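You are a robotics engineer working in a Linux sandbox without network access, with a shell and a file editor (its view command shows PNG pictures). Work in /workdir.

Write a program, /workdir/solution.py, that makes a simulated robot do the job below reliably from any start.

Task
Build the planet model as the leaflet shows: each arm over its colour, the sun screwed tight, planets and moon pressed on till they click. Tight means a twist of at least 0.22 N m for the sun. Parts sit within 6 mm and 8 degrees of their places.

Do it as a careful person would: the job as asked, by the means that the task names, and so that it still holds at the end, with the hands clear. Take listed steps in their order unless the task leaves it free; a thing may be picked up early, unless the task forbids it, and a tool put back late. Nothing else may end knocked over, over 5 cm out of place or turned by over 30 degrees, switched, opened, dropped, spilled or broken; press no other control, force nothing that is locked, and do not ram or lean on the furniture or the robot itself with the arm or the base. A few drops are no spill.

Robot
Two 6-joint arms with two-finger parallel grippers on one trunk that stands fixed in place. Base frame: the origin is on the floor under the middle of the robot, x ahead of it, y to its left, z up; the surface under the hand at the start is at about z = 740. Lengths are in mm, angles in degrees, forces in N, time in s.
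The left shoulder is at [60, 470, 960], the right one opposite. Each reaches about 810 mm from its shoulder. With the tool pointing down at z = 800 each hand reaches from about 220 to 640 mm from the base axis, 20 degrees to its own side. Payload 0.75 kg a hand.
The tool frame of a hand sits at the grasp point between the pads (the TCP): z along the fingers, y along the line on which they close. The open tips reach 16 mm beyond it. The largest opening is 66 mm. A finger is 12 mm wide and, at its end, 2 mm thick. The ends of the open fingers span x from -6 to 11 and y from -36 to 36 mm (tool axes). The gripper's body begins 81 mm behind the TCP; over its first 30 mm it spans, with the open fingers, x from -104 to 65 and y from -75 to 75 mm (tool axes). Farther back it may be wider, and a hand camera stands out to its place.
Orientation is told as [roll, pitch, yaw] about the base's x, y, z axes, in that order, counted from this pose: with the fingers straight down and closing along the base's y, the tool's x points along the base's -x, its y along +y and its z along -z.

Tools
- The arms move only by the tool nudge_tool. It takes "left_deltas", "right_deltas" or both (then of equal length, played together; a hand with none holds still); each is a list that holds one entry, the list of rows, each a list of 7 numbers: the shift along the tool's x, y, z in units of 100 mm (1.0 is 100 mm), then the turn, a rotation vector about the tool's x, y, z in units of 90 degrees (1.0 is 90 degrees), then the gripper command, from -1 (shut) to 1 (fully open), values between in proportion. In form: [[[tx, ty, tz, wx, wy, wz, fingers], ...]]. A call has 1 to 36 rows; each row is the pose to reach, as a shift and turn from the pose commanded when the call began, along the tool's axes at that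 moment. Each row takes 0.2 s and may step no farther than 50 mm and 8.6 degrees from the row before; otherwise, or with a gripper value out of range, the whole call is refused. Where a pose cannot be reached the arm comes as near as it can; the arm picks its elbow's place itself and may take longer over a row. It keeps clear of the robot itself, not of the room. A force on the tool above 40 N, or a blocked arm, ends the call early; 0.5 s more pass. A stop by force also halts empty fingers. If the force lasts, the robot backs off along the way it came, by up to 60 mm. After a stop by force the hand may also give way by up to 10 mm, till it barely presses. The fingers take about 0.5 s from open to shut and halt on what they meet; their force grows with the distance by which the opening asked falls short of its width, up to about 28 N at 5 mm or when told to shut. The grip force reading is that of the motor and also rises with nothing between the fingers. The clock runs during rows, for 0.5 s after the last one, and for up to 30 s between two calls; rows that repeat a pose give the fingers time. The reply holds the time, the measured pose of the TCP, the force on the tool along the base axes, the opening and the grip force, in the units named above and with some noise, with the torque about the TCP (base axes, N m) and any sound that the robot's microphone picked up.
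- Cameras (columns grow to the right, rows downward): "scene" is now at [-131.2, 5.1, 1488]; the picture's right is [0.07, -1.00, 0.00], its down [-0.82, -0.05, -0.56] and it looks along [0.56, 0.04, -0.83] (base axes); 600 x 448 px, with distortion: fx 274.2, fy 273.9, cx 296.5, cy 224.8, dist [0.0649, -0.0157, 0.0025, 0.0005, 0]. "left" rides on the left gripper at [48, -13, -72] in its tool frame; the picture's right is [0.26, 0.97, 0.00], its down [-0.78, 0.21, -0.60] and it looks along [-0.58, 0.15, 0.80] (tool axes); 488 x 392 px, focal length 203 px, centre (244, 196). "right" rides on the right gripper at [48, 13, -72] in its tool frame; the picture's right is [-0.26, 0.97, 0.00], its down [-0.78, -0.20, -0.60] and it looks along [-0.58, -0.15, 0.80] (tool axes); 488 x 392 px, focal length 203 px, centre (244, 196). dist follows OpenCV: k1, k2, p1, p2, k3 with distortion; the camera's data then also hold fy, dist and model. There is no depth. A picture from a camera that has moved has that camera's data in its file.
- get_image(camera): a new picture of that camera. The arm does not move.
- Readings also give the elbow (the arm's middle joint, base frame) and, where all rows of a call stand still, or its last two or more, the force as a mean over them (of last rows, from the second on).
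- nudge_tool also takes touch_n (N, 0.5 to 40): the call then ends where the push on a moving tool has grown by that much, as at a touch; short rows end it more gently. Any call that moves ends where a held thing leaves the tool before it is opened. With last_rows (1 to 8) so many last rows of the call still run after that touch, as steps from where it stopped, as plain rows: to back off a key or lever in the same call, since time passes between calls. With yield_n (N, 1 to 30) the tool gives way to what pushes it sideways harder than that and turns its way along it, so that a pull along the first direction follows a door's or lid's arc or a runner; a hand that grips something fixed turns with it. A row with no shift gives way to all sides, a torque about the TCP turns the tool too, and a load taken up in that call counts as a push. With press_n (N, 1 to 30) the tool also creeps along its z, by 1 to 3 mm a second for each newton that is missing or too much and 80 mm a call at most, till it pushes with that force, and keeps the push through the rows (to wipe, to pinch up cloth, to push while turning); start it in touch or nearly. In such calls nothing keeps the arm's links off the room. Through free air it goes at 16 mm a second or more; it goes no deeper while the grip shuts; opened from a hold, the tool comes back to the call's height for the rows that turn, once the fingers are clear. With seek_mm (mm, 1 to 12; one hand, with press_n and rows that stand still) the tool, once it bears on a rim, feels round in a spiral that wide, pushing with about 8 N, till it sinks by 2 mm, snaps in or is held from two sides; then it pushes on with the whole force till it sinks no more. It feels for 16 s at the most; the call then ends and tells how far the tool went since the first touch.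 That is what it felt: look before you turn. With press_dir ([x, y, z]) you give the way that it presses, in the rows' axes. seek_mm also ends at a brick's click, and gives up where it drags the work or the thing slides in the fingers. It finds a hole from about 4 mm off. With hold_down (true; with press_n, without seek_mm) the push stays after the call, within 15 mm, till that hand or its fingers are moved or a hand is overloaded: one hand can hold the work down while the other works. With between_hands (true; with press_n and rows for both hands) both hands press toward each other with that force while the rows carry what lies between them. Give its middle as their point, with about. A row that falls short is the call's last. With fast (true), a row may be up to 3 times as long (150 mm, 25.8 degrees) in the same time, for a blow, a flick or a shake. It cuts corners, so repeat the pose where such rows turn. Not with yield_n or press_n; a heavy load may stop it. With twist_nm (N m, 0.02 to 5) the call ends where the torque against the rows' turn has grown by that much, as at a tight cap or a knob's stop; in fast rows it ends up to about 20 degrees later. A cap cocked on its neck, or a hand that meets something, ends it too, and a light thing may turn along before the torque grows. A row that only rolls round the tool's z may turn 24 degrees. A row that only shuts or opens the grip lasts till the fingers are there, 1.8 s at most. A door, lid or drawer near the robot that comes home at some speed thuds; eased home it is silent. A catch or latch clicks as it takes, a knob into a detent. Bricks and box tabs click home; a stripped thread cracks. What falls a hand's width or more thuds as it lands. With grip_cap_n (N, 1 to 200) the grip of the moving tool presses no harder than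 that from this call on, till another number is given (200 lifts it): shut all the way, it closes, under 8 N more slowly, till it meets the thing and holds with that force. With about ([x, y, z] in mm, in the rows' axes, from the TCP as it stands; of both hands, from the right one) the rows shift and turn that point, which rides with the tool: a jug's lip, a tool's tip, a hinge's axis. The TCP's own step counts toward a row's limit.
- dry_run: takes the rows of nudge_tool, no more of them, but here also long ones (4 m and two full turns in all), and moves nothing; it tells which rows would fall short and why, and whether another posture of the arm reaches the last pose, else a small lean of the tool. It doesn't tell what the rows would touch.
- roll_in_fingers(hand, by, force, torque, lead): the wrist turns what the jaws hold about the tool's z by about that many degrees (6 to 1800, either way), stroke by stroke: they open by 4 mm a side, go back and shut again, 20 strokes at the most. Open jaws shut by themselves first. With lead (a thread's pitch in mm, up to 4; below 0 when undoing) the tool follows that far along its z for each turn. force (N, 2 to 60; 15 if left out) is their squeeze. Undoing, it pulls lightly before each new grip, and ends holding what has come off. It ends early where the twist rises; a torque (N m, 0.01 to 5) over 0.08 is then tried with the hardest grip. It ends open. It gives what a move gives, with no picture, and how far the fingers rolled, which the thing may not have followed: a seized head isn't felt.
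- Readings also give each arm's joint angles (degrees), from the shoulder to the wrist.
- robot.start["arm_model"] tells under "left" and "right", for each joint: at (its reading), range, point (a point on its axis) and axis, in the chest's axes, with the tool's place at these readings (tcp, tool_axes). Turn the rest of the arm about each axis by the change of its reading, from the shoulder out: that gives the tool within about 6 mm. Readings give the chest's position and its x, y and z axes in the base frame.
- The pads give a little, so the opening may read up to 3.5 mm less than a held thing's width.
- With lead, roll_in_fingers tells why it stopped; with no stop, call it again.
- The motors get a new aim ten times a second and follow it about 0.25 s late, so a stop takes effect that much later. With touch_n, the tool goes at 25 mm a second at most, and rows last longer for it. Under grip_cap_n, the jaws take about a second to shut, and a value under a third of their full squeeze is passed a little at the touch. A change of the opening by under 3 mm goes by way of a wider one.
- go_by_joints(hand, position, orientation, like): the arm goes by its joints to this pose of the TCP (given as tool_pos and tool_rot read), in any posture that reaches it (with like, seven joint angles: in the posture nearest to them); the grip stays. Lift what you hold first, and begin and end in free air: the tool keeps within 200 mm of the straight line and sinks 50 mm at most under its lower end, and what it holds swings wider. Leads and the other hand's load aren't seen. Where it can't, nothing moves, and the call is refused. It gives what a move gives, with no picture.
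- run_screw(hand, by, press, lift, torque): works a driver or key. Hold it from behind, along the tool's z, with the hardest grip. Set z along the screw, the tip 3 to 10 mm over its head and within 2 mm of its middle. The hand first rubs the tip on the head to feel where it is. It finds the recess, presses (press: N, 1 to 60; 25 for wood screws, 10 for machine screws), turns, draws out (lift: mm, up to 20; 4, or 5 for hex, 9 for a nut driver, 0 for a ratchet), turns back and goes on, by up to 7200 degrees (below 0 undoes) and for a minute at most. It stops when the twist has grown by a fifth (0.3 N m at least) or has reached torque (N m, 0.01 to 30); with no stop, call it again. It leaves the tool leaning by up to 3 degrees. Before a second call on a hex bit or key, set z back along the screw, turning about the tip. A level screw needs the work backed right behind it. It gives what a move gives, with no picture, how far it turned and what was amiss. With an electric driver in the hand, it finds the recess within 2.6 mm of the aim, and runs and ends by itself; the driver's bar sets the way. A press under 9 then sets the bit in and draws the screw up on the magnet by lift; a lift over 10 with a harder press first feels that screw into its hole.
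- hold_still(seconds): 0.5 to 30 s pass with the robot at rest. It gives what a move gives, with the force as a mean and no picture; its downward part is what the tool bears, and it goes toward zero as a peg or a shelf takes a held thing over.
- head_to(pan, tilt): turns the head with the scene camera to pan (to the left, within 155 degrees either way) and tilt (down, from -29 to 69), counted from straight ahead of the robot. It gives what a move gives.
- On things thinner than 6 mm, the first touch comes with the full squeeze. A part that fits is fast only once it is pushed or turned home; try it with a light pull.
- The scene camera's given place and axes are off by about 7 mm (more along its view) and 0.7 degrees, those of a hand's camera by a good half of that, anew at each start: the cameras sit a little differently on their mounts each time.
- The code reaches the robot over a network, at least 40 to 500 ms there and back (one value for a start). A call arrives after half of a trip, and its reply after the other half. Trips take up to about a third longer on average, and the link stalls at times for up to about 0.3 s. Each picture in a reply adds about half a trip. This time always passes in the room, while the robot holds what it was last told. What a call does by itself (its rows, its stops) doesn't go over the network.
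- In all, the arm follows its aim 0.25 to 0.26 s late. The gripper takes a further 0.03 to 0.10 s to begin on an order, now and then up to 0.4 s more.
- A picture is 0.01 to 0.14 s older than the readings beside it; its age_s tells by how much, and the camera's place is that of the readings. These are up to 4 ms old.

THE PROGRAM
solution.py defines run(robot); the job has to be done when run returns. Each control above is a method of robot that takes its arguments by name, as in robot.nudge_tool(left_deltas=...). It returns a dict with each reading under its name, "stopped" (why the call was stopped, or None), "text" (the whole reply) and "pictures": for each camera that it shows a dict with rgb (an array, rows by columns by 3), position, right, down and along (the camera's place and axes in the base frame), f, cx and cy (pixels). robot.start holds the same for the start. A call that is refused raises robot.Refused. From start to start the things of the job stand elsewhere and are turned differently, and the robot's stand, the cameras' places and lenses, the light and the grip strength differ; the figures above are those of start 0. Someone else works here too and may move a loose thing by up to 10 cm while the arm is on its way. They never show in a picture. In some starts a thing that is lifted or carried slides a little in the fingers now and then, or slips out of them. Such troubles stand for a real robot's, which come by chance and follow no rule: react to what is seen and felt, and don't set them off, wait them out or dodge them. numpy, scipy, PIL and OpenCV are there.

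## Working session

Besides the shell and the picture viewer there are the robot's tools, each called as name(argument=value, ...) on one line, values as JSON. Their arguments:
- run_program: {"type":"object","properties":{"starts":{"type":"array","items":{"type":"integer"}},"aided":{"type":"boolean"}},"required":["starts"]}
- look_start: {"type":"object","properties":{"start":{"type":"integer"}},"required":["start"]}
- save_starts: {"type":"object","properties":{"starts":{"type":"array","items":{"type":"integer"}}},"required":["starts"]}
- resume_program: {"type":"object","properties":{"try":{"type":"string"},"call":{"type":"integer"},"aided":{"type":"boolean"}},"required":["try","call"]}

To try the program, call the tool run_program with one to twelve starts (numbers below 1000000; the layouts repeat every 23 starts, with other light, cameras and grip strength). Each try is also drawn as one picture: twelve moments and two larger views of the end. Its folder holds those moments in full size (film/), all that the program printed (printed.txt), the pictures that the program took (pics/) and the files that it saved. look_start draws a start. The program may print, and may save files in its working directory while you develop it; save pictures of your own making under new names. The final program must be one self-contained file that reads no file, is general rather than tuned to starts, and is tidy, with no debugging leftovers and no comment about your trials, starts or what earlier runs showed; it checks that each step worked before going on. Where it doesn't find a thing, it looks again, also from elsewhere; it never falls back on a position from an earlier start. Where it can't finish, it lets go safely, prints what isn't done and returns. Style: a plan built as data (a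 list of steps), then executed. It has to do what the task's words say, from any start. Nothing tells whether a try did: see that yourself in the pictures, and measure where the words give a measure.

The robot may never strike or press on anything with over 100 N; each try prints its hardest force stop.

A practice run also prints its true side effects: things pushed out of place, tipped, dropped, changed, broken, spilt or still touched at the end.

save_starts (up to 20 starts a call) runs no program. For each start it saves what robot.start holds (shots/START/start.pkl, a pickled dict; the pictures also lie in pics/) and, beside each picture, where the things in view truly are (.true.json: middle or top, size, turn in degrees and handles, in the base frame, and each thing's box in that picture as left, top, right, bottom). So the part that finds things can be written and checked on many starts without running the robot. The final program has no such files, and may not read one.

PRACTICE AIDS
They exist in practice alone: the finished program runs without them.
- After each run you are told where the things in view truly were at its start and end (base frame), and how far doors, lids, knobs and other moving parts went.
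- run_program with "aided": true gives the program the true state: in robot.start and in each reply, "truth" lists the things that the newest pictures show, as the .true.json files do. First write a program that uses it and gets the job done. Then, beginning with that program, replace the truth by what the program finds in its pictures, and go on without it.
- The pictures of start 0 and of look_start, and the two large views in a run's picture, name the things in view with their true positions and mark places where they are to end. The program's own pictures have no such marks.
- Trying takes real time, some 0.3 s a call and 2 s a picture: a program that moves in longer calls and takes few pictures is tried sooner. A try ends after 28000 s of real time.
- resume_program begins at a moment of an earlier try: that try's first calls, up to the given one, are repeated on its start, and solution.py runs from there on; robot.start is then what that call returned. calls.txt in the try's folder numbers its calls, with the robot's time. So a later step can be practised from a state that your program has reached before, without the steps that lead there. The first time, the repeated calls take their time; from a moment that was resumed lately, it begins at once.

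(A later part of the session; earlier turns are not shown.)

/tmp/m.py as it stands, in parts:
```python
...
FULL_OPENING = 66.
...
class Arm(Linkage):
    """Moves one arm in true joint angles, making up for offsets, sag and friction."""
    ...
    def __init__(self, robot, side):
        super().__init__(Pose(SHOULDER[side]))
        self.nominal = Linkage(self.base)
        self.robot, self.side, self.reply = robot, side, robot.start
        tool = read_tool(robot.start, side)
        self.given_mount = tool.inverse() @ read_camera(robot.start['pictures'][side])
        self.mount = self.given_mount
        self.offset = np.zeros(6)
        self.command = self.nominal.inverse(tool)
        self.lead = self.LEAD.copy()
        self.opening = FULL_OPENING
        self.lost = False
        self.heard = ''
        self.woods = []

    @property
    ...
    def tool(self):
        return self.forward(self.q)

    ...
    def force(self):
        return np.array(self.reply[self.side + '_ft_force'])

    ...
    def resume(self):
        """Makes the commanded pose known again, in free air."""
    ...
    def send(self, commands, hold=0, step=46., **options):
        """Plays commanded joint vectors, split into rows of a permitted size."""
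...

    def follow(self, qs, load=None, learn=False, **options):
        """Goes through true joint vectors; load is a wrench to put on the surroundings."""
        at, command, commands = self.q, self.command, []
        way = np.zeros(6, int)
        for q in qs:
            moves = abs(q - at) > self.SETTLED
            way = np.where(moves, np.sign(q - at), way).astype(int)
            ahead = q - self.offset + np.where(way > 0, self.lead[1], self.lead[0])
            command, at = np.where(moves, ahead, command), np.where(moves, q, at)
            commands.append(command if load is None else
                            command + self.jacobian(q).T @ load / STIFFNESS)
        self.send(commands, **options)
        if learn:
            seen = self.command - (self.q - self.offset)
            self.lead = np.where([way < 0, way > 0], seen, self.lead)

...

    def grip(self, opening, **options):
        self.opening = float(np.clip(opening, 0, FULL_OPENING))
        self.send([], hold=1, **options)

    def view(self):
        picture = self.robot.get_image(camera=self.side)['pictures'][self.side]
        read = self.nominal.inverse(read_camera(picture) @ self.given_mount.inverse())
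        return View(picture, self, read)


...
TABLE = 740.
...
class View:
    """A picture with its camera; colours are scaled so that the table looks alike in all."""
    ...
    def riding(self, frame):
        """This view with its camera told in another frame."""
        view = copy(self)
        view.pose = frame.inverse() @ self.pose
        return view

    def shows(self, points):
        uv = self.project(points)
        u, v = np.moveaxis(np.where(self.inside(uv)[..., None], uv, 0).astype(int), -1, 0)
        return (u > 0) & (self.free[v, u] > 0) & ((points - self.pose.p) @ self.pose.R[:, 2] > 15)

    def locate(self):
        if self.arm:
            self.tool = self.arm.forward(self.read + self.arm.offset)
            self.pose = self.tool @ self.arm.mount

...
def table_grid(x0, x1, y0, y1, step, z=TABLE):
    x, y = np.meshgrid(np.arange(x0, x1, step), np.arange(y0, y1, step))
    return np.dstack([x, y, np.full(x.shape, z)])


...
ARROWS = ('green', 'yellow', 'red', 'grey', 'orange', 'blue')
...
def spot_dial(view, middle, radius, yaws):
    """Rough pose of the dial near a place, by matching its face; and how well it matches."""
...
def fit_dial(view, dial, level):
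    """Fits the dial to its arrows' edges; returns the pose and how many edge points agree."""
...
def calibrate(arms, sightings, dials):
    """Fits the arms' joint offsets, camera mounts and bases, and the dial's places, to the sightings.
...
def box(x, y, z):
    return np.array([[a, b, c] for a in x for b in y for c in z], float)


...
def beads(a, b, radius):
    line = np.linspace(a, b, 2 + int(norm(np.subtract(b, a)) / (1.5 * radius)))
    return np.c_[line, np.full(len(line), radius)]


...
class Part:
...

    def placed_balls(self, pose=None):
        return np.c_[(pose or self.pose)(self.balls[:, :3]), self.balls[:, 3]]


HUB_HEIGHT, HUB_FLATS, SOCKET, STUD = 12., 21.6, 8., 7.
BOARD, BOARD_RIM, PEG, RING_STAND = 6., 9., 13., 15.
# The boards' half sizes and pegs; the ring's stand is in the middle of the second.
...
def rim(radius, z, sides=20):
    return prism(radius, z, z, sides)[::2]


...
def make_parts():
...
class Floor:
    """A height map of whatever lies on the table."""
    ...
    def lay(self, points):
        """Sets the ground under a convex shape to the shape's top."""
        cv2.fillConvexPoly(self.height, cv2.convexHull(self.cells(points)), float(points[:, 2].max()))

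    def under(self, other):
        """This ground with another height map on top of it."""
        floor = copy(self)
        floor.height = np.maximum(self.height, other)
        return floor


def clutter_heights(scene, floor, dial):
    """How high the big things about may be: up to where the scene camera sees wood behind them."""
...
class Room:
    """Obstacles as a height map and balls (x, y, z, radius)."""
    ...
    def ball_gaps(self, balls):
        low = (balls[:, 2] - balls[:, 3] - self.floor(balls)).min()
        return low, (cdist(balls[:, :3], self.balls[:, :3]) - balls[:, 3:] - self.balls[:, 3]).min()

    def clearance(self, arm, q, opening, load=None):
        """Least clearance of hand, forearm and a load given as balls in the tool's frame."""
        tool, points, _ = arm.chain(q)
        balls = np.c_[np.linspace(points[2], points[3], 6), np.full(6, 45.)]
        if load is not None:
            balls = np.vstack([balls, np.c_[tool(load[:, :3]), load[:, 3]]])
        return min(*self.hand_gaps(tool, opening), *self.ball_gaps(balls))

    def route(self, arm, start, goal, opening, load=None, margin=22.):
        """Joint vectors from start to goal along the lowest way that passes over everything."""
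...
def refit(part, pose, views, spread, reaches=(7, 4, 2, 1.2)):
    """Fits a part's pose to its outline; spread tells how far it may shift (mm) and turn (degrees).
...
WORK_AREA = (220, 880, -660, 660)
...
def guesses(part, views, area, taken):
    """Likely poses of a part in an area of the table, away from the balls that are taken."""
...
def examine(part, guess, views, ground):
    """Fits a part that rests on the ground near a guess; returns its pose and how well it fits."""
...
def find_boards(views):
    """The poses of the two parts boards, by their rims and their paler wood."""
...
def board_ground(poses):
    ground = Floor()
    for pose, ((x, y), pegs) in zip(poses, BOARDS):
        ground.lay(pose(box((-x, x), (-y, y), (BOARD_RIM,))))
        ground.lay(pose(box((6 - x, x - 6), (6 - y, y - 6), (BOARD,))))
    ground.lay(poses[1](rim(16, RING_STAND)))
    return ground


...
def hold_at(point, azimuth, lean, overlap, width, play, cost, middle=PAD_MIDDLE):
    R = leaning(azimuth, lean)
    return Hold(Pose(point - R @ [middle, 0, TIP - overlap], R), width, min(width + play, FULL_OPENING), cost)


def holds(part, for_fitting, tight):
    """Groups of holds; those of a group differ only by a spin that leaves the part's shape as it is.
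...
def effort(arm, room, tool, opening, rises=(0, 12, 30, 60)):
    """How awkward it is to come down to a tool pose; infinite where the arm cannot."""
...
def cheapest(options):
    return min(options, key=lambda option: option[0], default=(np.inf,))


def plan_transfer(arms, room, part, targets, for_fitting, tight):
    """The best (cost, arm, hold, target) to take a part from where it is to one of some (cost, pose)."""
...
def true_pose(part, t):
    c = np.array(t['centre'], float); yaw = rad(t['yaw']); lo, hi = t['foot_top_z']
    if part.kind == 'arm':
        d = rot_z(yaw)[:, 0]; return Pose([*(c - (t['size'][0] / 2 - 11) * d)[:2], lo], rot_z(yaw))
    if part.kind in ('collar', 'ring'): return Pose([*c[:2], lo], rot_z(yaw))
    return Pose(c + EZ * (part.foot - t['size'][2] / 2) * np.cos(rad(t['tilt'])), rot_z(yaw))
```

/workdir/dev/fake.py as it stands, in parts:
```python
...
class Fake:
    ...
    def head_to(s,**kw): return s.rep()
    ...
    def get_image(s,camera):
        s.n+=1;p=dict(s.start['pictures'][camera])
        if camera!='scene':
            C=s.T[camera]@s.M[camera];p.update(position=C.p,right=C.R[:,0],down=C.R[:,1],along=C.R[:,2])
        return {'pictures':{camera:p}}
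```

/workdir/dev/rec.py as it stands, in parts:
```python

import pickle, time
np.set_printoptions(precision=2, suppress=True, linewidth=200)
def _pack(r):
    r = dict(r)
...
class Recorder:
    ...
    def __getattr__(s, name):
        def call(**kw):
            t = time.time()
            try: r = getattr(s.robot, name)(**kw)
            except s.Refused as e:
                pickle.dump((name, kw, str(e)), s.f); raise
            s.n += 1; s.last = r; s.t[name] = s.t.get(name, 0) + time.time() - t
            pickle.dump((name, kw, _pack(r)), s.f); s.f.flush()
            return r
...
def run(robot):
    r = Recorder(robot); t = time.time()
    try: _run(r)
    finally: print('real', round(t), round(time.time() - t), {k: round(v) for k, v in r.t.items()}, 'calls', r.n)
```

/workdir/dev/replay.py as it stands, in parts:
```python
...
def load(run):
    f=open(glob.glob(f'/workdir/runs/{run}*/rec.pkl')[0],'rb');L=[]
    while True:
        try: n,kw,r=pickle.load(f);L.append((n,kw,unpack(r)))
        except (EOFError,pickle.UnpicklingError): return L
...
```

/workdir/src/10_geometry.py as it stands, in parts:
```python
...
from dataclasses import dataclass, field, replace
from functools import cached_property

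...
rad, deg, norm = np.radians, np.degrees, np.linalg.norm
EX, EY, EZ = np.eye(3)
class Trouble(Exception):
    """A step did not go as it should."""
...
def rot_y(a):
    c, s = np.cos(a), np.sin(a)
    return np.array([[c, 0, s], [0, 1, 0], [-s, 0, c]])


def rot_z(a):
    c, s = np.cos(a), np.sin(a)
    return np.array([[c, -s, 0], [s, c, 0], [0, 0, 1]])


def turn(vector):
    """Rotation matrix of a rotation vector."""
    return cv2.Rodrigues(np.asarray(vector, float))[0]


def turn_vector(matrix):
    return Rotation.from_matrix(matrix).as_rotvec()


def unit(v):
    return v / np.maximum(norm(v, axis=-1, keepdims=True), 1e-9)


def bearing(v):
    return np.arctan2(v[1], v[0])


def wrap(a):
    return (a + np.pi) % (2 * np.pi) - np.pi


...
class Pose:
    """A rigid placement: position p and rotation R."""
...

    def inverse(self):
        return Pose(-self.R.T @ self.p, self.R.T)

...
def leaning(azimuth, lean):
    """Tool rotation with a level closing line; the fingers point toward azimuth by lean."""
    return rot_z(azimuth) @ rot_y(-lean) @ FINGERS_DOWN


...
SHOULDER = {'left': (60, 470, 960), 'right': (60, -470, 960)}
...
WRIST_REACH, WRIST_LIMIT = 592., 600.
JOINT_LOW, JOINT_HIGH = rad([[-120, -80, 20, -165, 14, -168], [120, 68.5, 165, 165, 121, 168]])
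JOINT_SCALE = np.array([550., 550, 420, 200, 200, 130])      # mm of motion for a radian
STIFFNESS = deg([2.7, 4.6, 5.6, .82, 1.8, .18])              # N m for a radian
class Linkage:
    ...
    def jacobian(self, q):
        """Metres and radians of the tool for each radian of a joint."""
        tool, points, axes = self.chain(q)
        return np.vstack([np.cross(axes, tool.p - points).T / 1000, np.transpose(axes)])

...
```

View /workdir/v/a.png

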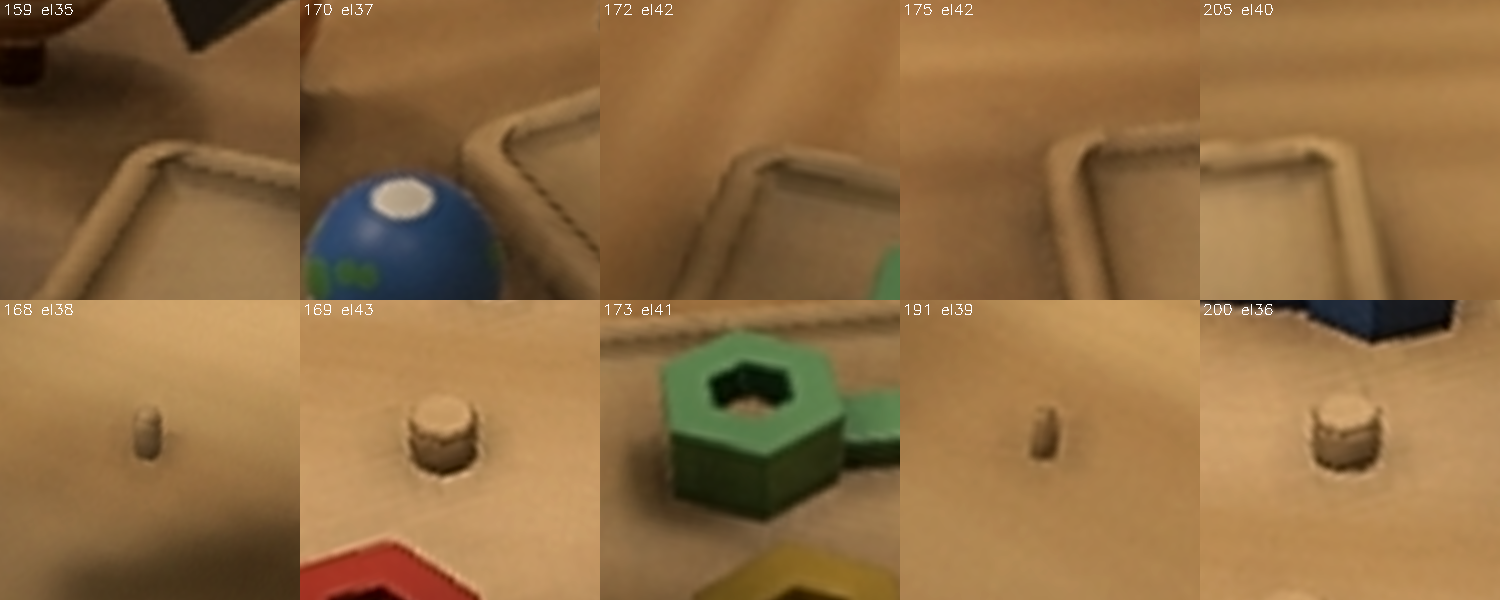

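```bash
cd /workdir && python3 - <<'E'
s=open('src/40_parts.py').read()
a=s.index("BOARD, BOARD_RIM");b=s.index("def rim")
s=s[:a]+'''BOARD, RING_STAND = 6., 15.
FLANGE_TOP, POST_TOP, STUD_TOP = 8., 90.5, 103.5      # above the dial's face
# The boards' half sizes and their pegs as balls; the ring's stand is in the middle of the second.
BOARDS = (((119, 129), [(-85, y, 8, 4.5) for y in range(-100, 101, 40)] + [(72, 100, 8, 4.5)]),
          ((125, 125), [(x, y, 10, 2) for x in (-75, 0, 75) for y in (-75, 0, 75)]))


'''+s[b:]
s=s.replace('''    def placed_balls(self, pose=None):
        return np.c_[(pose or self.pose)(self.balls[:, :3]), self.balls[:, 3]]
''','''    def placed_balls(self, pose=None):
        return (pose or self.pose).carry(self.balls)
''')
open('src/40_parts.py','w').write(s)
s=open('src/10_geometry.py').read()
s=s.replace('''    def inverse(self):
        return Pose(-self''','''    def carry(self, balls):
        """Places balls given as rows of x, y, z and radius."""
        balls = np.array(balls, float)
        return np.c_[self(balls[:, :3]), balls[:, 3]]

    def inverse(self):
        return Pose(-self''')
open('src/10_geometry.py','w').write(s)
s=open('src/55_sight.py').read()
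s=s.replace('''    for pose, ((x, y), pegs) in zip(poses, BOARDS):
        ground.lay(pose(box((-x, x), (-y, y), (BOARD_RIM,))))
        ground.lay(pose(box((6 - x, x - 6), (6 - y, y - 6), (BOARD,))))
''','''    for pose, ((x, y), _) in zip(poses, BOARDS):
        ground.lay(pose(box((-x, x), (-y, y), (BOARD,))))
''')
open('src/55_sight.py','w').write(s)
s=open('src/50_world.py').read()
s=s.replace("np.vstack([balls, np.c_[tool(load[:, :3]), load[:, 3]]])","np.vstack([balls, tool.carry(load)])")
open('src/50_world.py','w').write(s)
s=open('src/20_arm.py').read()
s=s.replace("        self.lead = self.LEAD.copy()\n","").replace("self.lead","self.LEAD")
a=s.index("    def follow(");b=s.index("    def grip(")
s=s[:a]+'''    def follow(self, qs, force=None, **options):
        """Goes through true joint vectors; force is what the tool is to put on its surroundings."""
        at, command, commands = self.q, self.command, []
        if np.any(abs(command - (at - self.offset) - self.LEAD.mean(0)) > self.LEAD[1] - self.LEAD[0]):
            command = np.clip(command, *(at - self.offset + self.LEAD))
        for q in qs:
            moves = abs(q - at) > self.SETTLED
            command = np.where(moves, q - self.offset + np.where(q > at, *self.LEAD[::-1]), command)
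            at = np.where(moves, q, at)
            commands.append(command + self.give(q, force))
        self.send(commands, **options)

    def give(self, q, force):
        """How far the joints' commands must lead for the tool to push with a force."""
        return 0 if force is None else self.jacobian(q)[:3].T @ force / STIFFNESS

    def glide(self, goal, pace=12., **options):
        """Goes to a tool pose along a straight line, by pace mm a row."""
        start = self.tool
        spin = turn_vector(goal.R @ start.R.T)
        shares = np.linspace(0, 1, 2 + int(max(norm(goal.p - start.p), 150 * norm(spin)) / pace))[1:]
        self.follow([np.clip(self.inverse(Pose(start.p + (goal.p - start.p) * s, turn(spin * s) @ start.R)),
                             JOINT_LOW - .05, JOINT_HIGH + .02) for s in shares], **options)

    def dip(self, goal, heights, push=0.):
        """Comes straight down to a pose through these heights above it, then pushes down.

        Every joint runs one way from the start, so that its friction is the same each time.
        """
        q = self.inverse(goal)
        shifts, above = self.jacobian(q)[:3], self.inverse(goal + EZ * heights[0]) - q
        for joint, angle, others in ((0, rad(.6), [3]), (2, rad(.8) * np.sign(above[2]), [1, 4])):
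            above[joint] += angle
            above[others] -= np.linalg.lstsq(shifts[:, others], shifts[:, joint] * angle, rcond=None)[0]
        low = q - self.offset + np.where(above < 0, *self.LEAD[::-1])
        top = q + above - self.offset + np.where(above < 0, *self.LEAD)
        self.send([top, top] + [low + above * h / heights[0] for h in heights[1:]]
                  + [low + self.give(q, -EZ * push * s) for s in (.5, 1) if push], hold=1)
        return self.tool.p - goal.p

    def relax(self):
        """Takes away whatever push the command still holds."""
        self.send([np.clip(self.command, *(self.q - self.offset + self.LEAD * .6))])

'''+s[b:]
s=s.replace('''        self.opening = float(np.clip(opening, 0, FULL_OPENING))
        self.send([], hold=1, **options)''','''        self.opening = float(np.clip(opening, 0, FULL_OPENING))
        self.send([], hold=2, **options)''')
s=s.replace('''        return View(picture, self, read)''','''        self.last_view = View(picture, self, read)
        return self.last_view''')
s=s.replace("        self.woods = []\n","        self.woods, self.last_view = [], None\n")
open('src/20_arm.py','w').write(s)
E
cat > src/70_shop.py <<'E'


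# ----------------------------------------------------------- the work place

PARKED = {'left': rad([10, -25, 115, 0, 85, 0]), 'right': rad([-10, -25, 115, 0, 85, 0])}
SURVEY = ((660, 70), (660, 260), (660, 450), (480, 480), (480, 280), (300, 480), (300, 280), (320, 60))
GOOD_FIT = .45
EASING = (15, 10.5, 6.8, 3.8, 1.8, .6, 0)


class Workshop:
    """What is known of the table, and the moves and looks that keep it so."""

    def __init__(self, robot):
        self.robot = robot
        self.arms = [Arm(robot, side) for side in SHOULDER]
        self.parts = make_parts()
        self.dial = None
        self.ground = Floor()
        self.clutter = self.ground.height + 125
        self.pegs = np.zeros((0, 4))
        self.views, self.sightings, self.dial_places = [], [], []
        self.working = None

    # ---- moving

    def room(self, without=None):
        floor = self.ground.under(self.clutter)
        floor.height = np.maximum(floor.height, np.where(
            norm(floor.grid[..., :2] - self.dial.p[:2], axis=2) < 102, self.dial.p[2], 0))
        balls = [self.pegs] + [part.placed_balls() for part in self.parts.values()
                               if part.pose and part is not without]
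        if without is not self.dial:
            balls.append(self.dial.carry(beads(EZ * 10, EZ * (STUD_TOP - 5), 5.8)))
        return Room(floor, np.vstack(balls + [[[0, 0, 0, 1]]]))

    def travel(self, arm, goal, load=None, hold=2):
        """Takes a hand over everything to a joint vector; load is the part in it and its pose there."""
        if self.working not in (None, arm):
            self.park()
        self.working = arm
        if arm.lost:
            arm.resume()
        part, balls = (load[0], load[0].placed_balls(load[1])) if load else (None, None)
        legs = self.room(part).route(arm, arm.q, goal, max(arm.opening, arm.width), balls)
        arm.follow(legs, hold=hold, step=30 if load else 44)

    def park(self):
        if self.working:
            self.travel(self.working, PARKED[self.working.side], hold=0)
            self.working = None

    # ---- looking

    def vantages(self, arm, at, distances, leans, swings=(0,), rolls=(0,)):
        """Free joint vectors from which the hand's camera looks at a point."""
        room, toward = self.room(), bearing(at - arm.base.p)
        turns = [leaning(toward + swing, lean) @ rot_z(roll)
                 for lean in rad(leans) for swing in rad(swings) for roll in rad(rolls)]
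        qs = [arm.reach(Pose(at - R @ [20, 0, distance], R), WRIST_REACH) for distance in distances for R in turns]
        return [q for q in qs if q is not None and room.clearance(arm, q, FULL_OPENING) > 25]

    def look(self, arm, q):
        if arm.opening < FULL_OPENING:
            arm.opening = FULL_OPENING
        self.travel(arm, q)
        return arm.view()

    def find_dial(self):
        """Finds the dial with the head's camera, and the big things about it."""
        for pan, tilt in ((0, 48), (15, 56), (-15, 56), (0, 64)):
            self.robot.head_to(pan=pan, tilt=tilt)
            scene = View(self.robot.get_image(camera='scene')['pictures']['scene'])
            dial, match = spot_dial(scene, [500, 0], 260, rad(np.arange(0, 360, 8)))
            if match > .55:
                self.dial, _ = fit_dial(scene, dial, True)
                return scene
        raise Trouble('the star dial is not to be seen')

    def sight_dial(self, arm, count, distances):
        """Looks at the dial from very different postures, as sightings for the calibration."""
        options = self.vantages(arm, self.dial.p, distances, (0, 12, 25, 40, 55), (-50, -25, 0, 25, 50),
                                range(-150, 151, 50))
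        chosen = [min(options, key=lambda q: norm((q - arm.q) * JOINT_SCALE))]
        while len(chosen) < count:
            chosen.append(max(options, key=lambda q: min(norm((q - c) * [1, 1, 1, .6, 1, .5]) for c in chosen)))
        for q in sorted(chosen, key=lambda q: q[5]):
            view = self.look(arm, q)
            self.views.append(view)
            dial, _ = spot_dial(view, self.dial.p, 130, self.dial.yaw + rad(np.arange(-12, 13, 4)))
            dial, count = fit_dial(view, dial, False)
            if count > 100:
                self.sightings.append((view, view.pose.inverse() @ dial, len(self.dial_places) - 1))

    def recalibrate(self):
        self.dial_places, gaps = calibrate(self.arms, self.sightings, self.dial_places)
        self.dial = self.dial_places[-1]
        for view in self.views:
            view.locate()
        log('calibrated', len(gaps), gaps.std(0) * [.4, .4, .4, .15, .15, .15], self.dial.p, deg(self.dial.yaw))

    def sweep(self, arm):
        """Looks over the arm's half of the table."""
        for x, y in SURVEY:
            at = np.array([x, y if arm.side == 'left' else -y, TABLE + 10])
            options = (q for lean in range(0, 61, 12) for q in self.vantages(arm, at, (160, 220, 280), (lean,)))
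            q = next(options, None)
            if q is not None:
                self.views.append(self.look(arm, q))

    def identify(self, wanted, views, area=WORK_AREA):
        """Finds these parts in some views; where two would share a place, the better fit has it."""
        for part in wanted:
            part.pose = None
        for batch in ([p for p in wanted if p.kind == 'arm'], [p for p in wanted if p.kind != 'arm']):
            known = [p.placed_balls()[p.balls[:, 2] < 8] for p in self.parts.values() if p.pose]
            taken = np.vstack([[[*self.dial.p, 98]]] + known)
            fits = [(*examine(part, guess, views, self.ground), part)
                    for part in batch for guess in guesses(part, views, area, taken)]
            for pose, merit, part in sorted(fits, key=lambda fit: -fit[1]):
                if merit > .35 and not part.pose and all(
                        norm(pose.p - other.pose.p) > .8 * (part.radius + other.radius)
                        for other in self.parts.values() if other.pose):
                    part.pose = pose
                    log('found', part.name, pose.p, deg([pose.yaw, pose.tilt]), round(merit, 2), truth_gap(self, part))

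    def survey(self):
        for arm in self.arms:
            arm.follow([PARKED[arm.side]])
        scene = self.find_dial()
        self.clutter = np.maximum(self.clutter, clutter_heights(scene, self.ground, self.dial))
        self.dial_places, seen = [self.dial], self.dial
        for arm in self.arms:
            self.sight_dial(arm, 9, (160, 220, 280))
            self.sweep(arm)
        self.recalibrate()
        scene.pose = self.dial @ seen.inverse() @ scene.pose
        boards = find_boards(self.views)
        self.ground = board_ground(boards)
        self.pegs = np.vstack([pose.carry(pegs) for pose, (_, pegs) in zip(boards, BOARDS)])
        self.identify(list(self.parts.values()), self.views)
        self.clutter = clutter_heights(scene, self.ground, self.dial)
        for part in self.parts.values():
            self.trim_clutter(part)

    def trim_clutter(self, part):
        """What the head's camera took for clutter close to a part is the part itself."""
        if part.pose:
            grid = self.ground.grid[..., :2]
            away = np.min([norm(grid - ball[:2], axis=2) - ball[3] for ball in part.placed_balls()[::3]], 0)
            self.clutter = np.minimum(self.clutter, TABLE + np.maximum(away - 28, 0) ** 1.3)

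    def search(self, part):
        """Looks for a part that is not where it was: round that place first, then everywhere."""
        last = part.pose.p if part.pose else None
        if last is not None:
            arm, views = min(self.arms, key=lambda arm: norm(arm.base.p - last)), []
            for spot in [np.zeros(3), *rim(85, 0, 5)]:
                at = np.array([*(last + spot)[:2], TABLE + 10])
                options = (q for lean in range(0, 61, 12) for q in self.vantages(arm, at, (160, 220, 280), (lean,)))
                views += [self.look(arm, q) for q in islice(options, 1)]
            self.identify([part], views, (last[0] - 220, last[0] + 220, last[1] - 220, last[1] + 220))
        if not part.pose:
            self.views = []
            for arm in self.arms:
                self.sweep(arm)
            self.identify([part], self.views)
        if not part.pose:
            raise Trouble(f'the {part.name} is not to be found')
        self.trim_clutter(part)

    def side_view(self, arm, part, tool):
        """A view of a part from above and beside the tool pose that is to grip it."""
        room, options = self.room(), []
        points = part.pose(np.vstack([part.balls[part.balls[:, 2] < 8, :3], rim(part.radius + 8, 0, 8)]))
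        for shift in np.vstack([rim(55, 65, 8), rim(35, 85, 8), [[0, 0, 60]]]):
            q, preview = arm.reach(tool + shift), copy(arm.last_view)
            if q is not None and room.clearance(arm, q, FULL_OPENING) > 12:
                preview.pose = (tool + shift) @ arm.mount
                rays = unit(np.array([preview.pose.p, (tool @ arm.mount).p + EZ * 25]) - part.pose.p)
                options.append((-preview.shows(points).mean() ** 2 * (.1 + norm(rays[0] - rays[1])), q))
        return [self.look(arm, cheapest(options)[1])] if options else []
E
cat > src/80_build.py <<'E'


# ------------------------------------------------------- handling the parts

class Builder(Workshop):
    """The steps of the job."""

    def plan(self, part, targets, for_fitting):
        room = self.room(part)
        plans = []
        for tight in (False, True):
            plan = plan_transfer(self.arms, room, part, targets, for_fitting, tight)
            plans.append((plan[0] + 4 * tight, *plan[1:]))
            if plan[0] < 9:
                break
        return cheapest(plans)

    def reach_down(self, arm, goal, tolerance):
        """Dips to a free pose again and again, each time aiming off by what was amiss."""
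        aim = goal
        for gain in (1, .7, .5, .4, .4, .4, .4):
            miss = arm.dip(aim, EASING)
            miss = (arm.tool.p - goal.p) @ leaning(bearing(np.cross(goal.R[:, 1], EZ)), 0)
            log('   dip', miss)
            if np.all(abs(miss) < tolerance):
                break
            aim = aim - gain * (arm.tool.p - goal.p)

    def pick(self, part, targets, for_fitting):
        """Looks at a part from close by and takes it; returns the arm, the part's pose in it and the target.

        Returns nothing if there is no hold that serves one of the targets.
        """
        for _ in range(5):
            if not part.pose:
                self.search(part)
            cost, *plan = self.plan(part, targets, for_fitting)
            if cost > (14 if for_fitting else 99):
                return None
            (arm, hold, target), before = plan, part.pose
            log('plan', part.name, arm.side, round(cost, 1), deg(arm.inverse(before @ hold.tool)).round(), deg(arm.inverse(target @ hold.tool)).round(), 'lean', round(deg(np.arccos(-hold.tool.R[2, 2]))))
            views = self.side_view(arm, part, before @ hold.tool)
            pose, merit = examine(part, before, views, self.ground)
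            if merit > .3 and norm(pose.p - before.p) < 9:
                arm.opening = hold.opening
                above = arm.inverse(before @ hold.tool + EZ * 25)
                self.travel(arm, arm.inverse(before @ hold.tool + EZ * 60), hold=0)
                arm.follow([above], hold=2, step=15)
                pose, merit = examine(part, pose, views + [arm.view()], self.ground)
            log('  seen', pose.p - before.p, deg([pose.yaw, pose.tilt]), round(merit, 2), truth_gap(self, part, pose))
            if merit < GOOD_FIT:
                self.search(part)
                continue
            part.pose = pose
            if norm(pose.p - before.p) > 8 or norm(turn_vector(pose.R @ before.R.T)) > .25:
                continue
            self.reach_down(arm, pose @ hold.tool, (2, .6, 1.5) if part.kind == 'planet' else (1.5, 1.5, 1.5))
            held = arm.tool.inverse() @ pose
            arm.grip(0)
            log('  grip', arm.width, held.p)
            if -4.5 < arm.width - hold.width < 2:
                held.p[1] = 0
                arm.glide(arm.tool + EZ * 14, 4)
                arm.glide(arm.tool + EZ * 36, hold=2)
                return arm, self.held_pose(arm, part, held), target
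            arm.grip(hold.opening)
            arm.glide(arm.tool + EZ * 50)
        raise Trouble(f'the {part.name} could not be picked up')

    def held_pose(self, arm, part, held):
        """Where a part sits in the fingers, from a picture of it."""
        view = arm.view()
        if arm.width < 2 * part.radius - 6:
            raise Trouble(f'the {part.name} slipped out of the fingers')
        turning = [2, 5, 2] if part.kind in ('arm', 'ring', 'collar') else [3, 3, 0]
        seen, merit = refit(part, held, [view.riding(view.tool)], [2, .3, 1.2] + turning, (4, 3, 2, 1.2))
        log('  held', seen.p - held.p, deg(turn_vector(seen.R @ held.R.T)), round(merit, 2))
        keep(view, part, seen, held)
        return seen if merit > .3 and part.kind == 'arm' else held

    def let_go(self, arm, rise=50):
        arm.relax()
        arm.grip(arm.width + 9)
        arm.glide(arm.tool + EZ * 12, 4)
        arm.glide(arm.tool + EZ * (rise - 12))

    # ---- making room

    def free_spots(self, part, arm, keep_out, count=5):
        """Some (cost, pose) on the bare table where a part can be put down and picked up again."""
        room = self.room(part)
        tilts = [0] if part.pose.tilt < .3 else [0, part.pose.tilt]
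        yaws = rad(np.arange(0, 360, 30)) if part.kind == 'arm' else rad([-25, 0, 25])
        spots = []
        for p in table_grid(270, 520, -520, 521, 25).reshape(-1, 3):
            reach = norm((p - arm.base.p)[:2])
            for tilt, yaw in product(tilts if 360 < reach < 570 else [], yaws):
                if not tilt and yaw and part.kind != 'arm':
                    continue
                pose = Pose(p + EZ * (part.radius if tilt else part.foot),
                            rot_z(yaw + bearing(p - arm.base.p)) @ rot_y(-tilt))
                balls = part.placed_balls(pose)
                about = (balls[::2, None, :3] + rim(part.radius + 16, 0, 8)).reshape(-1, 3)
                if room.floor(about).max() == TABLE and about[:, 0].min() > 240 and not keep_out(balls):
                    gap = room.ball_gaps(balls)[1]
                    if gap > 22:
                        spots.append((60 / gap + abs(reach - 480) / 60 + norm(p - part.pose.p) / 250 + 6 * bool(tilt), pose))
        spots.sort(key=lambda spot: spot[0])
        kinds = {}
        for cost, pose in spots:
            key = (round(deg(wrap(pose.yaw - bearing(pose.p - arm.base.p))) / 5), pose.tilt > 0)
            kinds.setdefault(key, []).append((cost, pose))
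        return [spot for same in kinds.values() for spot in same[:1 if part.kind == 'arm' else count:2]]

    def set_aside(self, part, keep_out):
        """Puts a part down on a free spot within easy reach."""
        spots = {arm: self.free_spots(part, arm, keep_out) for arm in self.arms}
        picked = self.pick(part, spots.get, False)
        if not picked:
            raise Trouble(f'the {part.name} is out of reach')
        arm, held, target = picked
        goal = target @ held.inverse()
        self.travel(arm, arm.inverse(goal + EZ * 50), (part, held), hold=0)
        arm.glide(goal + EZ * 14)
        miss = arm.dip(goal - EZ, (15, 10, 6, 4, 2.5, 1, 0), 2)
        log('  down', miss, arm.force)
        part.pose = arm.tool @ held
        self.let_go(arm)

    def in_the_way(self, balls, start, end):
        """Whether balls lie in the dial's way from start to end, or where the model will stand."""
        path = np.linspace(start[:2], end[:2], 20)
        model = [(*end[:2], 120)] + [(*end[:2] + r * rot_z(self.dial.yaw + k * np.pi / 3)[:2, 0], 35)
                                     for k, name in enumerate(ARROWS)
                                     for r in np.linspace(60, self.parts[name + ' arm'].pins[-1][0], 4)]
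        discs = np.vstack([np.c_[path, np.full(20, 112)], model])
        return (cdist(balls[:, :2], discs[:, :2]) - balls[:, 3:] - discs[:, 2]).min() < 0

    def keep_out(self, balls):
        return self.in_the_way(balls, self.dial.p, self.site)

    def choose_site(self):
        """The place in reach of both hands from above to which the dial slides with least ado."""
        floor, options = self.ground.under(self.clutter), []
        for site in table_grid(325, 380, -60, 61, 10, self.dial.p[2]).reshape(-1, 3):
            left, right = (norm((site - arm.base.p)[:2]) for arm in self.arms)
            swept = np.linspace(self.dial.p, site, 20)[2:, None] + rim(108, 0, 40)
            blocking = sum(self.in_the_way(part.placed_balls(), self.dial.p, site)
                           for part in self.parts.values() if part.pose)
            options.append((blocking + 20 * (floor(swept) > TABLE).mean() + max(left - 560, 0) / 20
                            + max(right - 550, 0) / 10 + norm(site - self.dial.p) / 500, site))
        self.site = cheapest(options)[1]
        log('site', self.site, cheapest(options)[0])

    def clear_the_way(self):
        self.choose_site()
        for _ in range(8):
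            blocking = [p for p in self.parts.values() if p.pose and self.keep_out(p.placed_balls())]
            if not blocking:
                return
            self.set_aside(min(blocking, key=lambda part: part.pose.p[0]), self.keep_out)

    def check_dial(self, view):
        """Brings the dial's pose up to date from a view of it; tells whether that was clear."""
        dial, count = fit_dial(view, self.dial, True)
        if count < 30:
            dial, _ = spot_dial(view, self.dial.p, 130, self.dial.yaw + rad(np.arange(-40, 41, 5)))
            dial, count = fit_dial(view, dial, True)
        log('  dial', count, dial.p - self.dial.p, deg(wrap(dial.yaw - self.dial.yaw)).round(2))
        if count >= 30:
            change = dial @ self.dial.inverse()
            for part in self.parts.values():
                if part.fitted:
                    part.pose = change @ part.pose
            self.dial = dial
        return count >= 30

    def slide_dial(self):
        """Draws the dial by its post to the site."""
        for _ in range(5):
            way = self.site - self.dial.p
            if norm(way) < 12:
                break
            room, options = self.room(self.dial), []
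            for arm, flat, lean, height in product(self.arms, rad(np.arange(30, 360, 60)), rad(np.arange(0, 66, 7.5)), (35, 55)):
                hold = hold_at(EZ * height, flat, lean, 12, 10, 26, 0).tool
                costs = [effort(arm, room, self.dial @ hold + way * s, 36, (0, 40, 80)) for s in np.linspace(0, 1, 11)]
                count = int(np.cumprod(np.array(costs) < 12).sum())
                if count > 1:
                    options.append((np.mean(costs[:count]) + lean - 3 * count, arm, hold, (count - 1) / 10))
            if not options:
                raise Trouble('the dial is out of reach')
            _, arm, hold, share = cheapest(options)
            log('slide', arm.side, share, deg(arm.inverse(self.dial @ hold)).round(), deg(arm.inverse(self.dial @ hold + way * share)).round())
            before = self.dial.p
            self.check_dial(self.look(arm, arm.inverse(self.dial @ hold + EZ * 85)))
            if norm(self.dial.p - before) > 10:
                continue
            arm.opening = 36
            arm.glide(self.dial @ hold + EZ * 15)
            self.reach_down(arm, self.dial @ hold, (3, 1.5, 5))
            arm.grip(0)
            start = arm.tool
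            if 6 < arm.width < 13:
                arm.glide(start + way * share, 9, force=9 * unit(way))
            self.dial = self.dial + (arm.tool.p - start.p) * [1, 1, 0]
            log('  slid', arm.width, arm.tool.p - start.p - way * share, arm.force)
            arm.relax()
            arm.grip(36)
            arm.glide(arm.tool + EZ * 85, hold=2)
            self.check_dial(arm.view())
        self.dial_places.append(self.dial)
        for arm in sorted(self.arms, key=lambda arm: arm is not self.working):
            self.sight_dial(arm, 7, (135, 180))
        self.recalibrate()

    # ---- fitting

    def fetch(self, part, target):
        """Picks a part up so that it can be fitted at target, if need be by way of a free spot."""
        for _ in range(4):
            picked = self.pick(part, lambda arm: [(0, target)], True)
            if picked:
                return picked
            self.set_aside(part, self.keep_out)
        raise Trouble(f'no hold serves to fit the {part.name}')

    def feel_in(self, arm, seat, entry, probe, doubt, catch, push=3.):
        """Pecks until the held part slips on: seat is the tool's pose when it is home.

        A part that misses stops entry above its seat; one that goes on sinks by probe more.
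        """
        grid = table_grid(-5, 5.1, -5, 5.1, .25, 0)
        belief = np.exp(-(norm(grid, axis=2) / doubt) ** 2 / 2)
        low = seat + EZ * (entry - probe)
        fix = -arm.dip(seat + EZ * (entry + 4), EASING) * [1, 1, 0]
        log('   free', -fix)
        heights = [probe + 12, probe + 7, probe + 4, *np.arange(probe + 2, 0, -1.2), 0]
        for _ in range(25):
            aim = grid.reshape(-1, 3)[cv2.GaussianBlur(belief, (0, 0), 3.5).argmax()]
            miss = arm.dip(low + aim + fix, heights, push) + aim + fix
            log('   peck', aim[:2], miss, arm.force, heard(arm))
            if miss[2] < probe - 3.5:
                return (aim + fix) * [1, 1, 0]
            fix += .5 * (aim - miss) * [1, 1, 0]
            belief *= 1 - .8 * np.exp(-(norm((grid - miss)[..., :2], axis=2) / catch) ** 4)
        raise Trouble('the part does not go on')

    def thread_on(self, name, level, colour=None):
        """Slides an arm or the collar down the post, to its level in the stack."""
        part, turned = self.parts[name], ARROWS.index(colour) * np.pi / 3 if colour else 0
        place = Pose(EZ * (FLANGE_TOP + HUB_HEIGHT * level), rot_z(turned))
        arm, held, target = self.fetch(part, self.dial @ place)
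        place = self.dial.inverse() @ target
        entry = POST_TOP - place.p[2]
        self.travel(arm, arm.inverse(self.dial @ place @ held.inverse() + EZ * (entry + 40)), (part, held))
        held = self.held_pose(arm, part, held)
        self.check_dial(arm.last_view)
        seat = self.dial @ place @ held.inverse()
        probe = min(entry, 9)
        self.feel_in(arm, seat, entry, probe, 1.2, .8)
        seat = seat + (arm.tool.p - seat.p) * [1, 1, 0]
        arm.glide(seat - EZ, 5, force=-EZ * 4, hold=1)
        log('  seat', arm.tool.p - seat.p, arm.force, heard(arm), truth_now(self, arm, part))
        part.pose, part.fitted = self.dial @ place, True
        self.let_go(arm, entry + 45)
        log('  after', truth_now(self, arm, part))
E
sed -i 's/^from functools import cached_property/from functools import cached_property\nfrom itertools import islice, product/' src/10_geometry.py
cat > dev/log.py <<'E'


import pickle, time
np.set_printoptions(precision=1, suppress=True, linewidth=250)
TRUTH = {}; KEPT = []; T0 = [time.time()]
def log(*a): print(f'{time.time() - T0[0]:4.0f}', *[np.round(x, 2) if isinstance(x, float) else x for x in a])
def heard(arm):
    import re
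    t = ' '.join(l for l in arm.heard.split('\n') if re.search('sound|click|thud|crack|heard|left the|microphone', l)); arm.heard = ''; return t[:200]
def keep(view, part, seen, held): pass
def truth_gap(shop, part, pose=None):
    pose = pose or part.pose; t = TRUTH.get(part.name); d = TRUTH.get('star dial')
    if not t or not d: return ''
    tp = true_pose(part, t); td = Pose([*d['centre'][:2], 760.5], rot_z(rad(d['yaw'])))
    e = (pose.p - shop.dial.p) - (tp.p - td.p)
    return f'[err {e} tilt {t["tilt"]}]'
def truth_now(shop, arm, part):
    arm.view(); t = TRUTH.get(part.name); d = TRUTH.get('star dial')
    if not t or not d: return ''
    td = Pose([*d['centre'][:2], 760.5], rot_z(rad(d['yaw']))); r = td.inverse() @ true_pose(part, t)
    return f'[true {r.p} yaw {deg(r.yaw):.0f} tilt {t["tilt"]} dial {d["centre"]} {d["yaw"]} {d["tilt"]}]'
E
python3 - <<'E'
s=open('/workdir/dev/rec.py').read()
s=s.replace("import pickle, time\nnp.set_printoptions(precision=2, suppress=True, linewidth=200)\n","")
s=s.replace("s.n += 1; s.last = r;","TRUTH.update({t['name']: t for t in r.get('truth') or []}); s.n += 1; s.last = r;")
s=s.replace("r = Recorder(robot); t = time.time()","r = Recorder(robot); t = T0[0] = time.time()")
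open('/workdir/dev/rec.py','w').write(s)
E
cat > dev/t_a.py <<'E'


def run(robot):
    b = Builder(robot)
    b.survey(); b.clear_the_way(); b.slide_dial()
    for k, c in enumerate(('yellow', 'orange', 'red', 'blue', 'green', 'grey')): b.thread_on(c + ' arm', k, c)
    b.thread_on('brass collar', 6)
    b.park()
E
cat > build.sh <<'E'
#!/bin/bash
cd /workdir
cat src/[1-8]*.py dev/tr.py dev/log.py "$@" > /tmp/m.py
cat src/[1-8]*.py dev/tr.py dev/log.py "$@" dev/rec.py > solution.py
E
./build.sh dev/t_a.py; python3 -m pyflakes solution.py 2>&1 | head
```

```text
python3.13: No module named pyflakes
```

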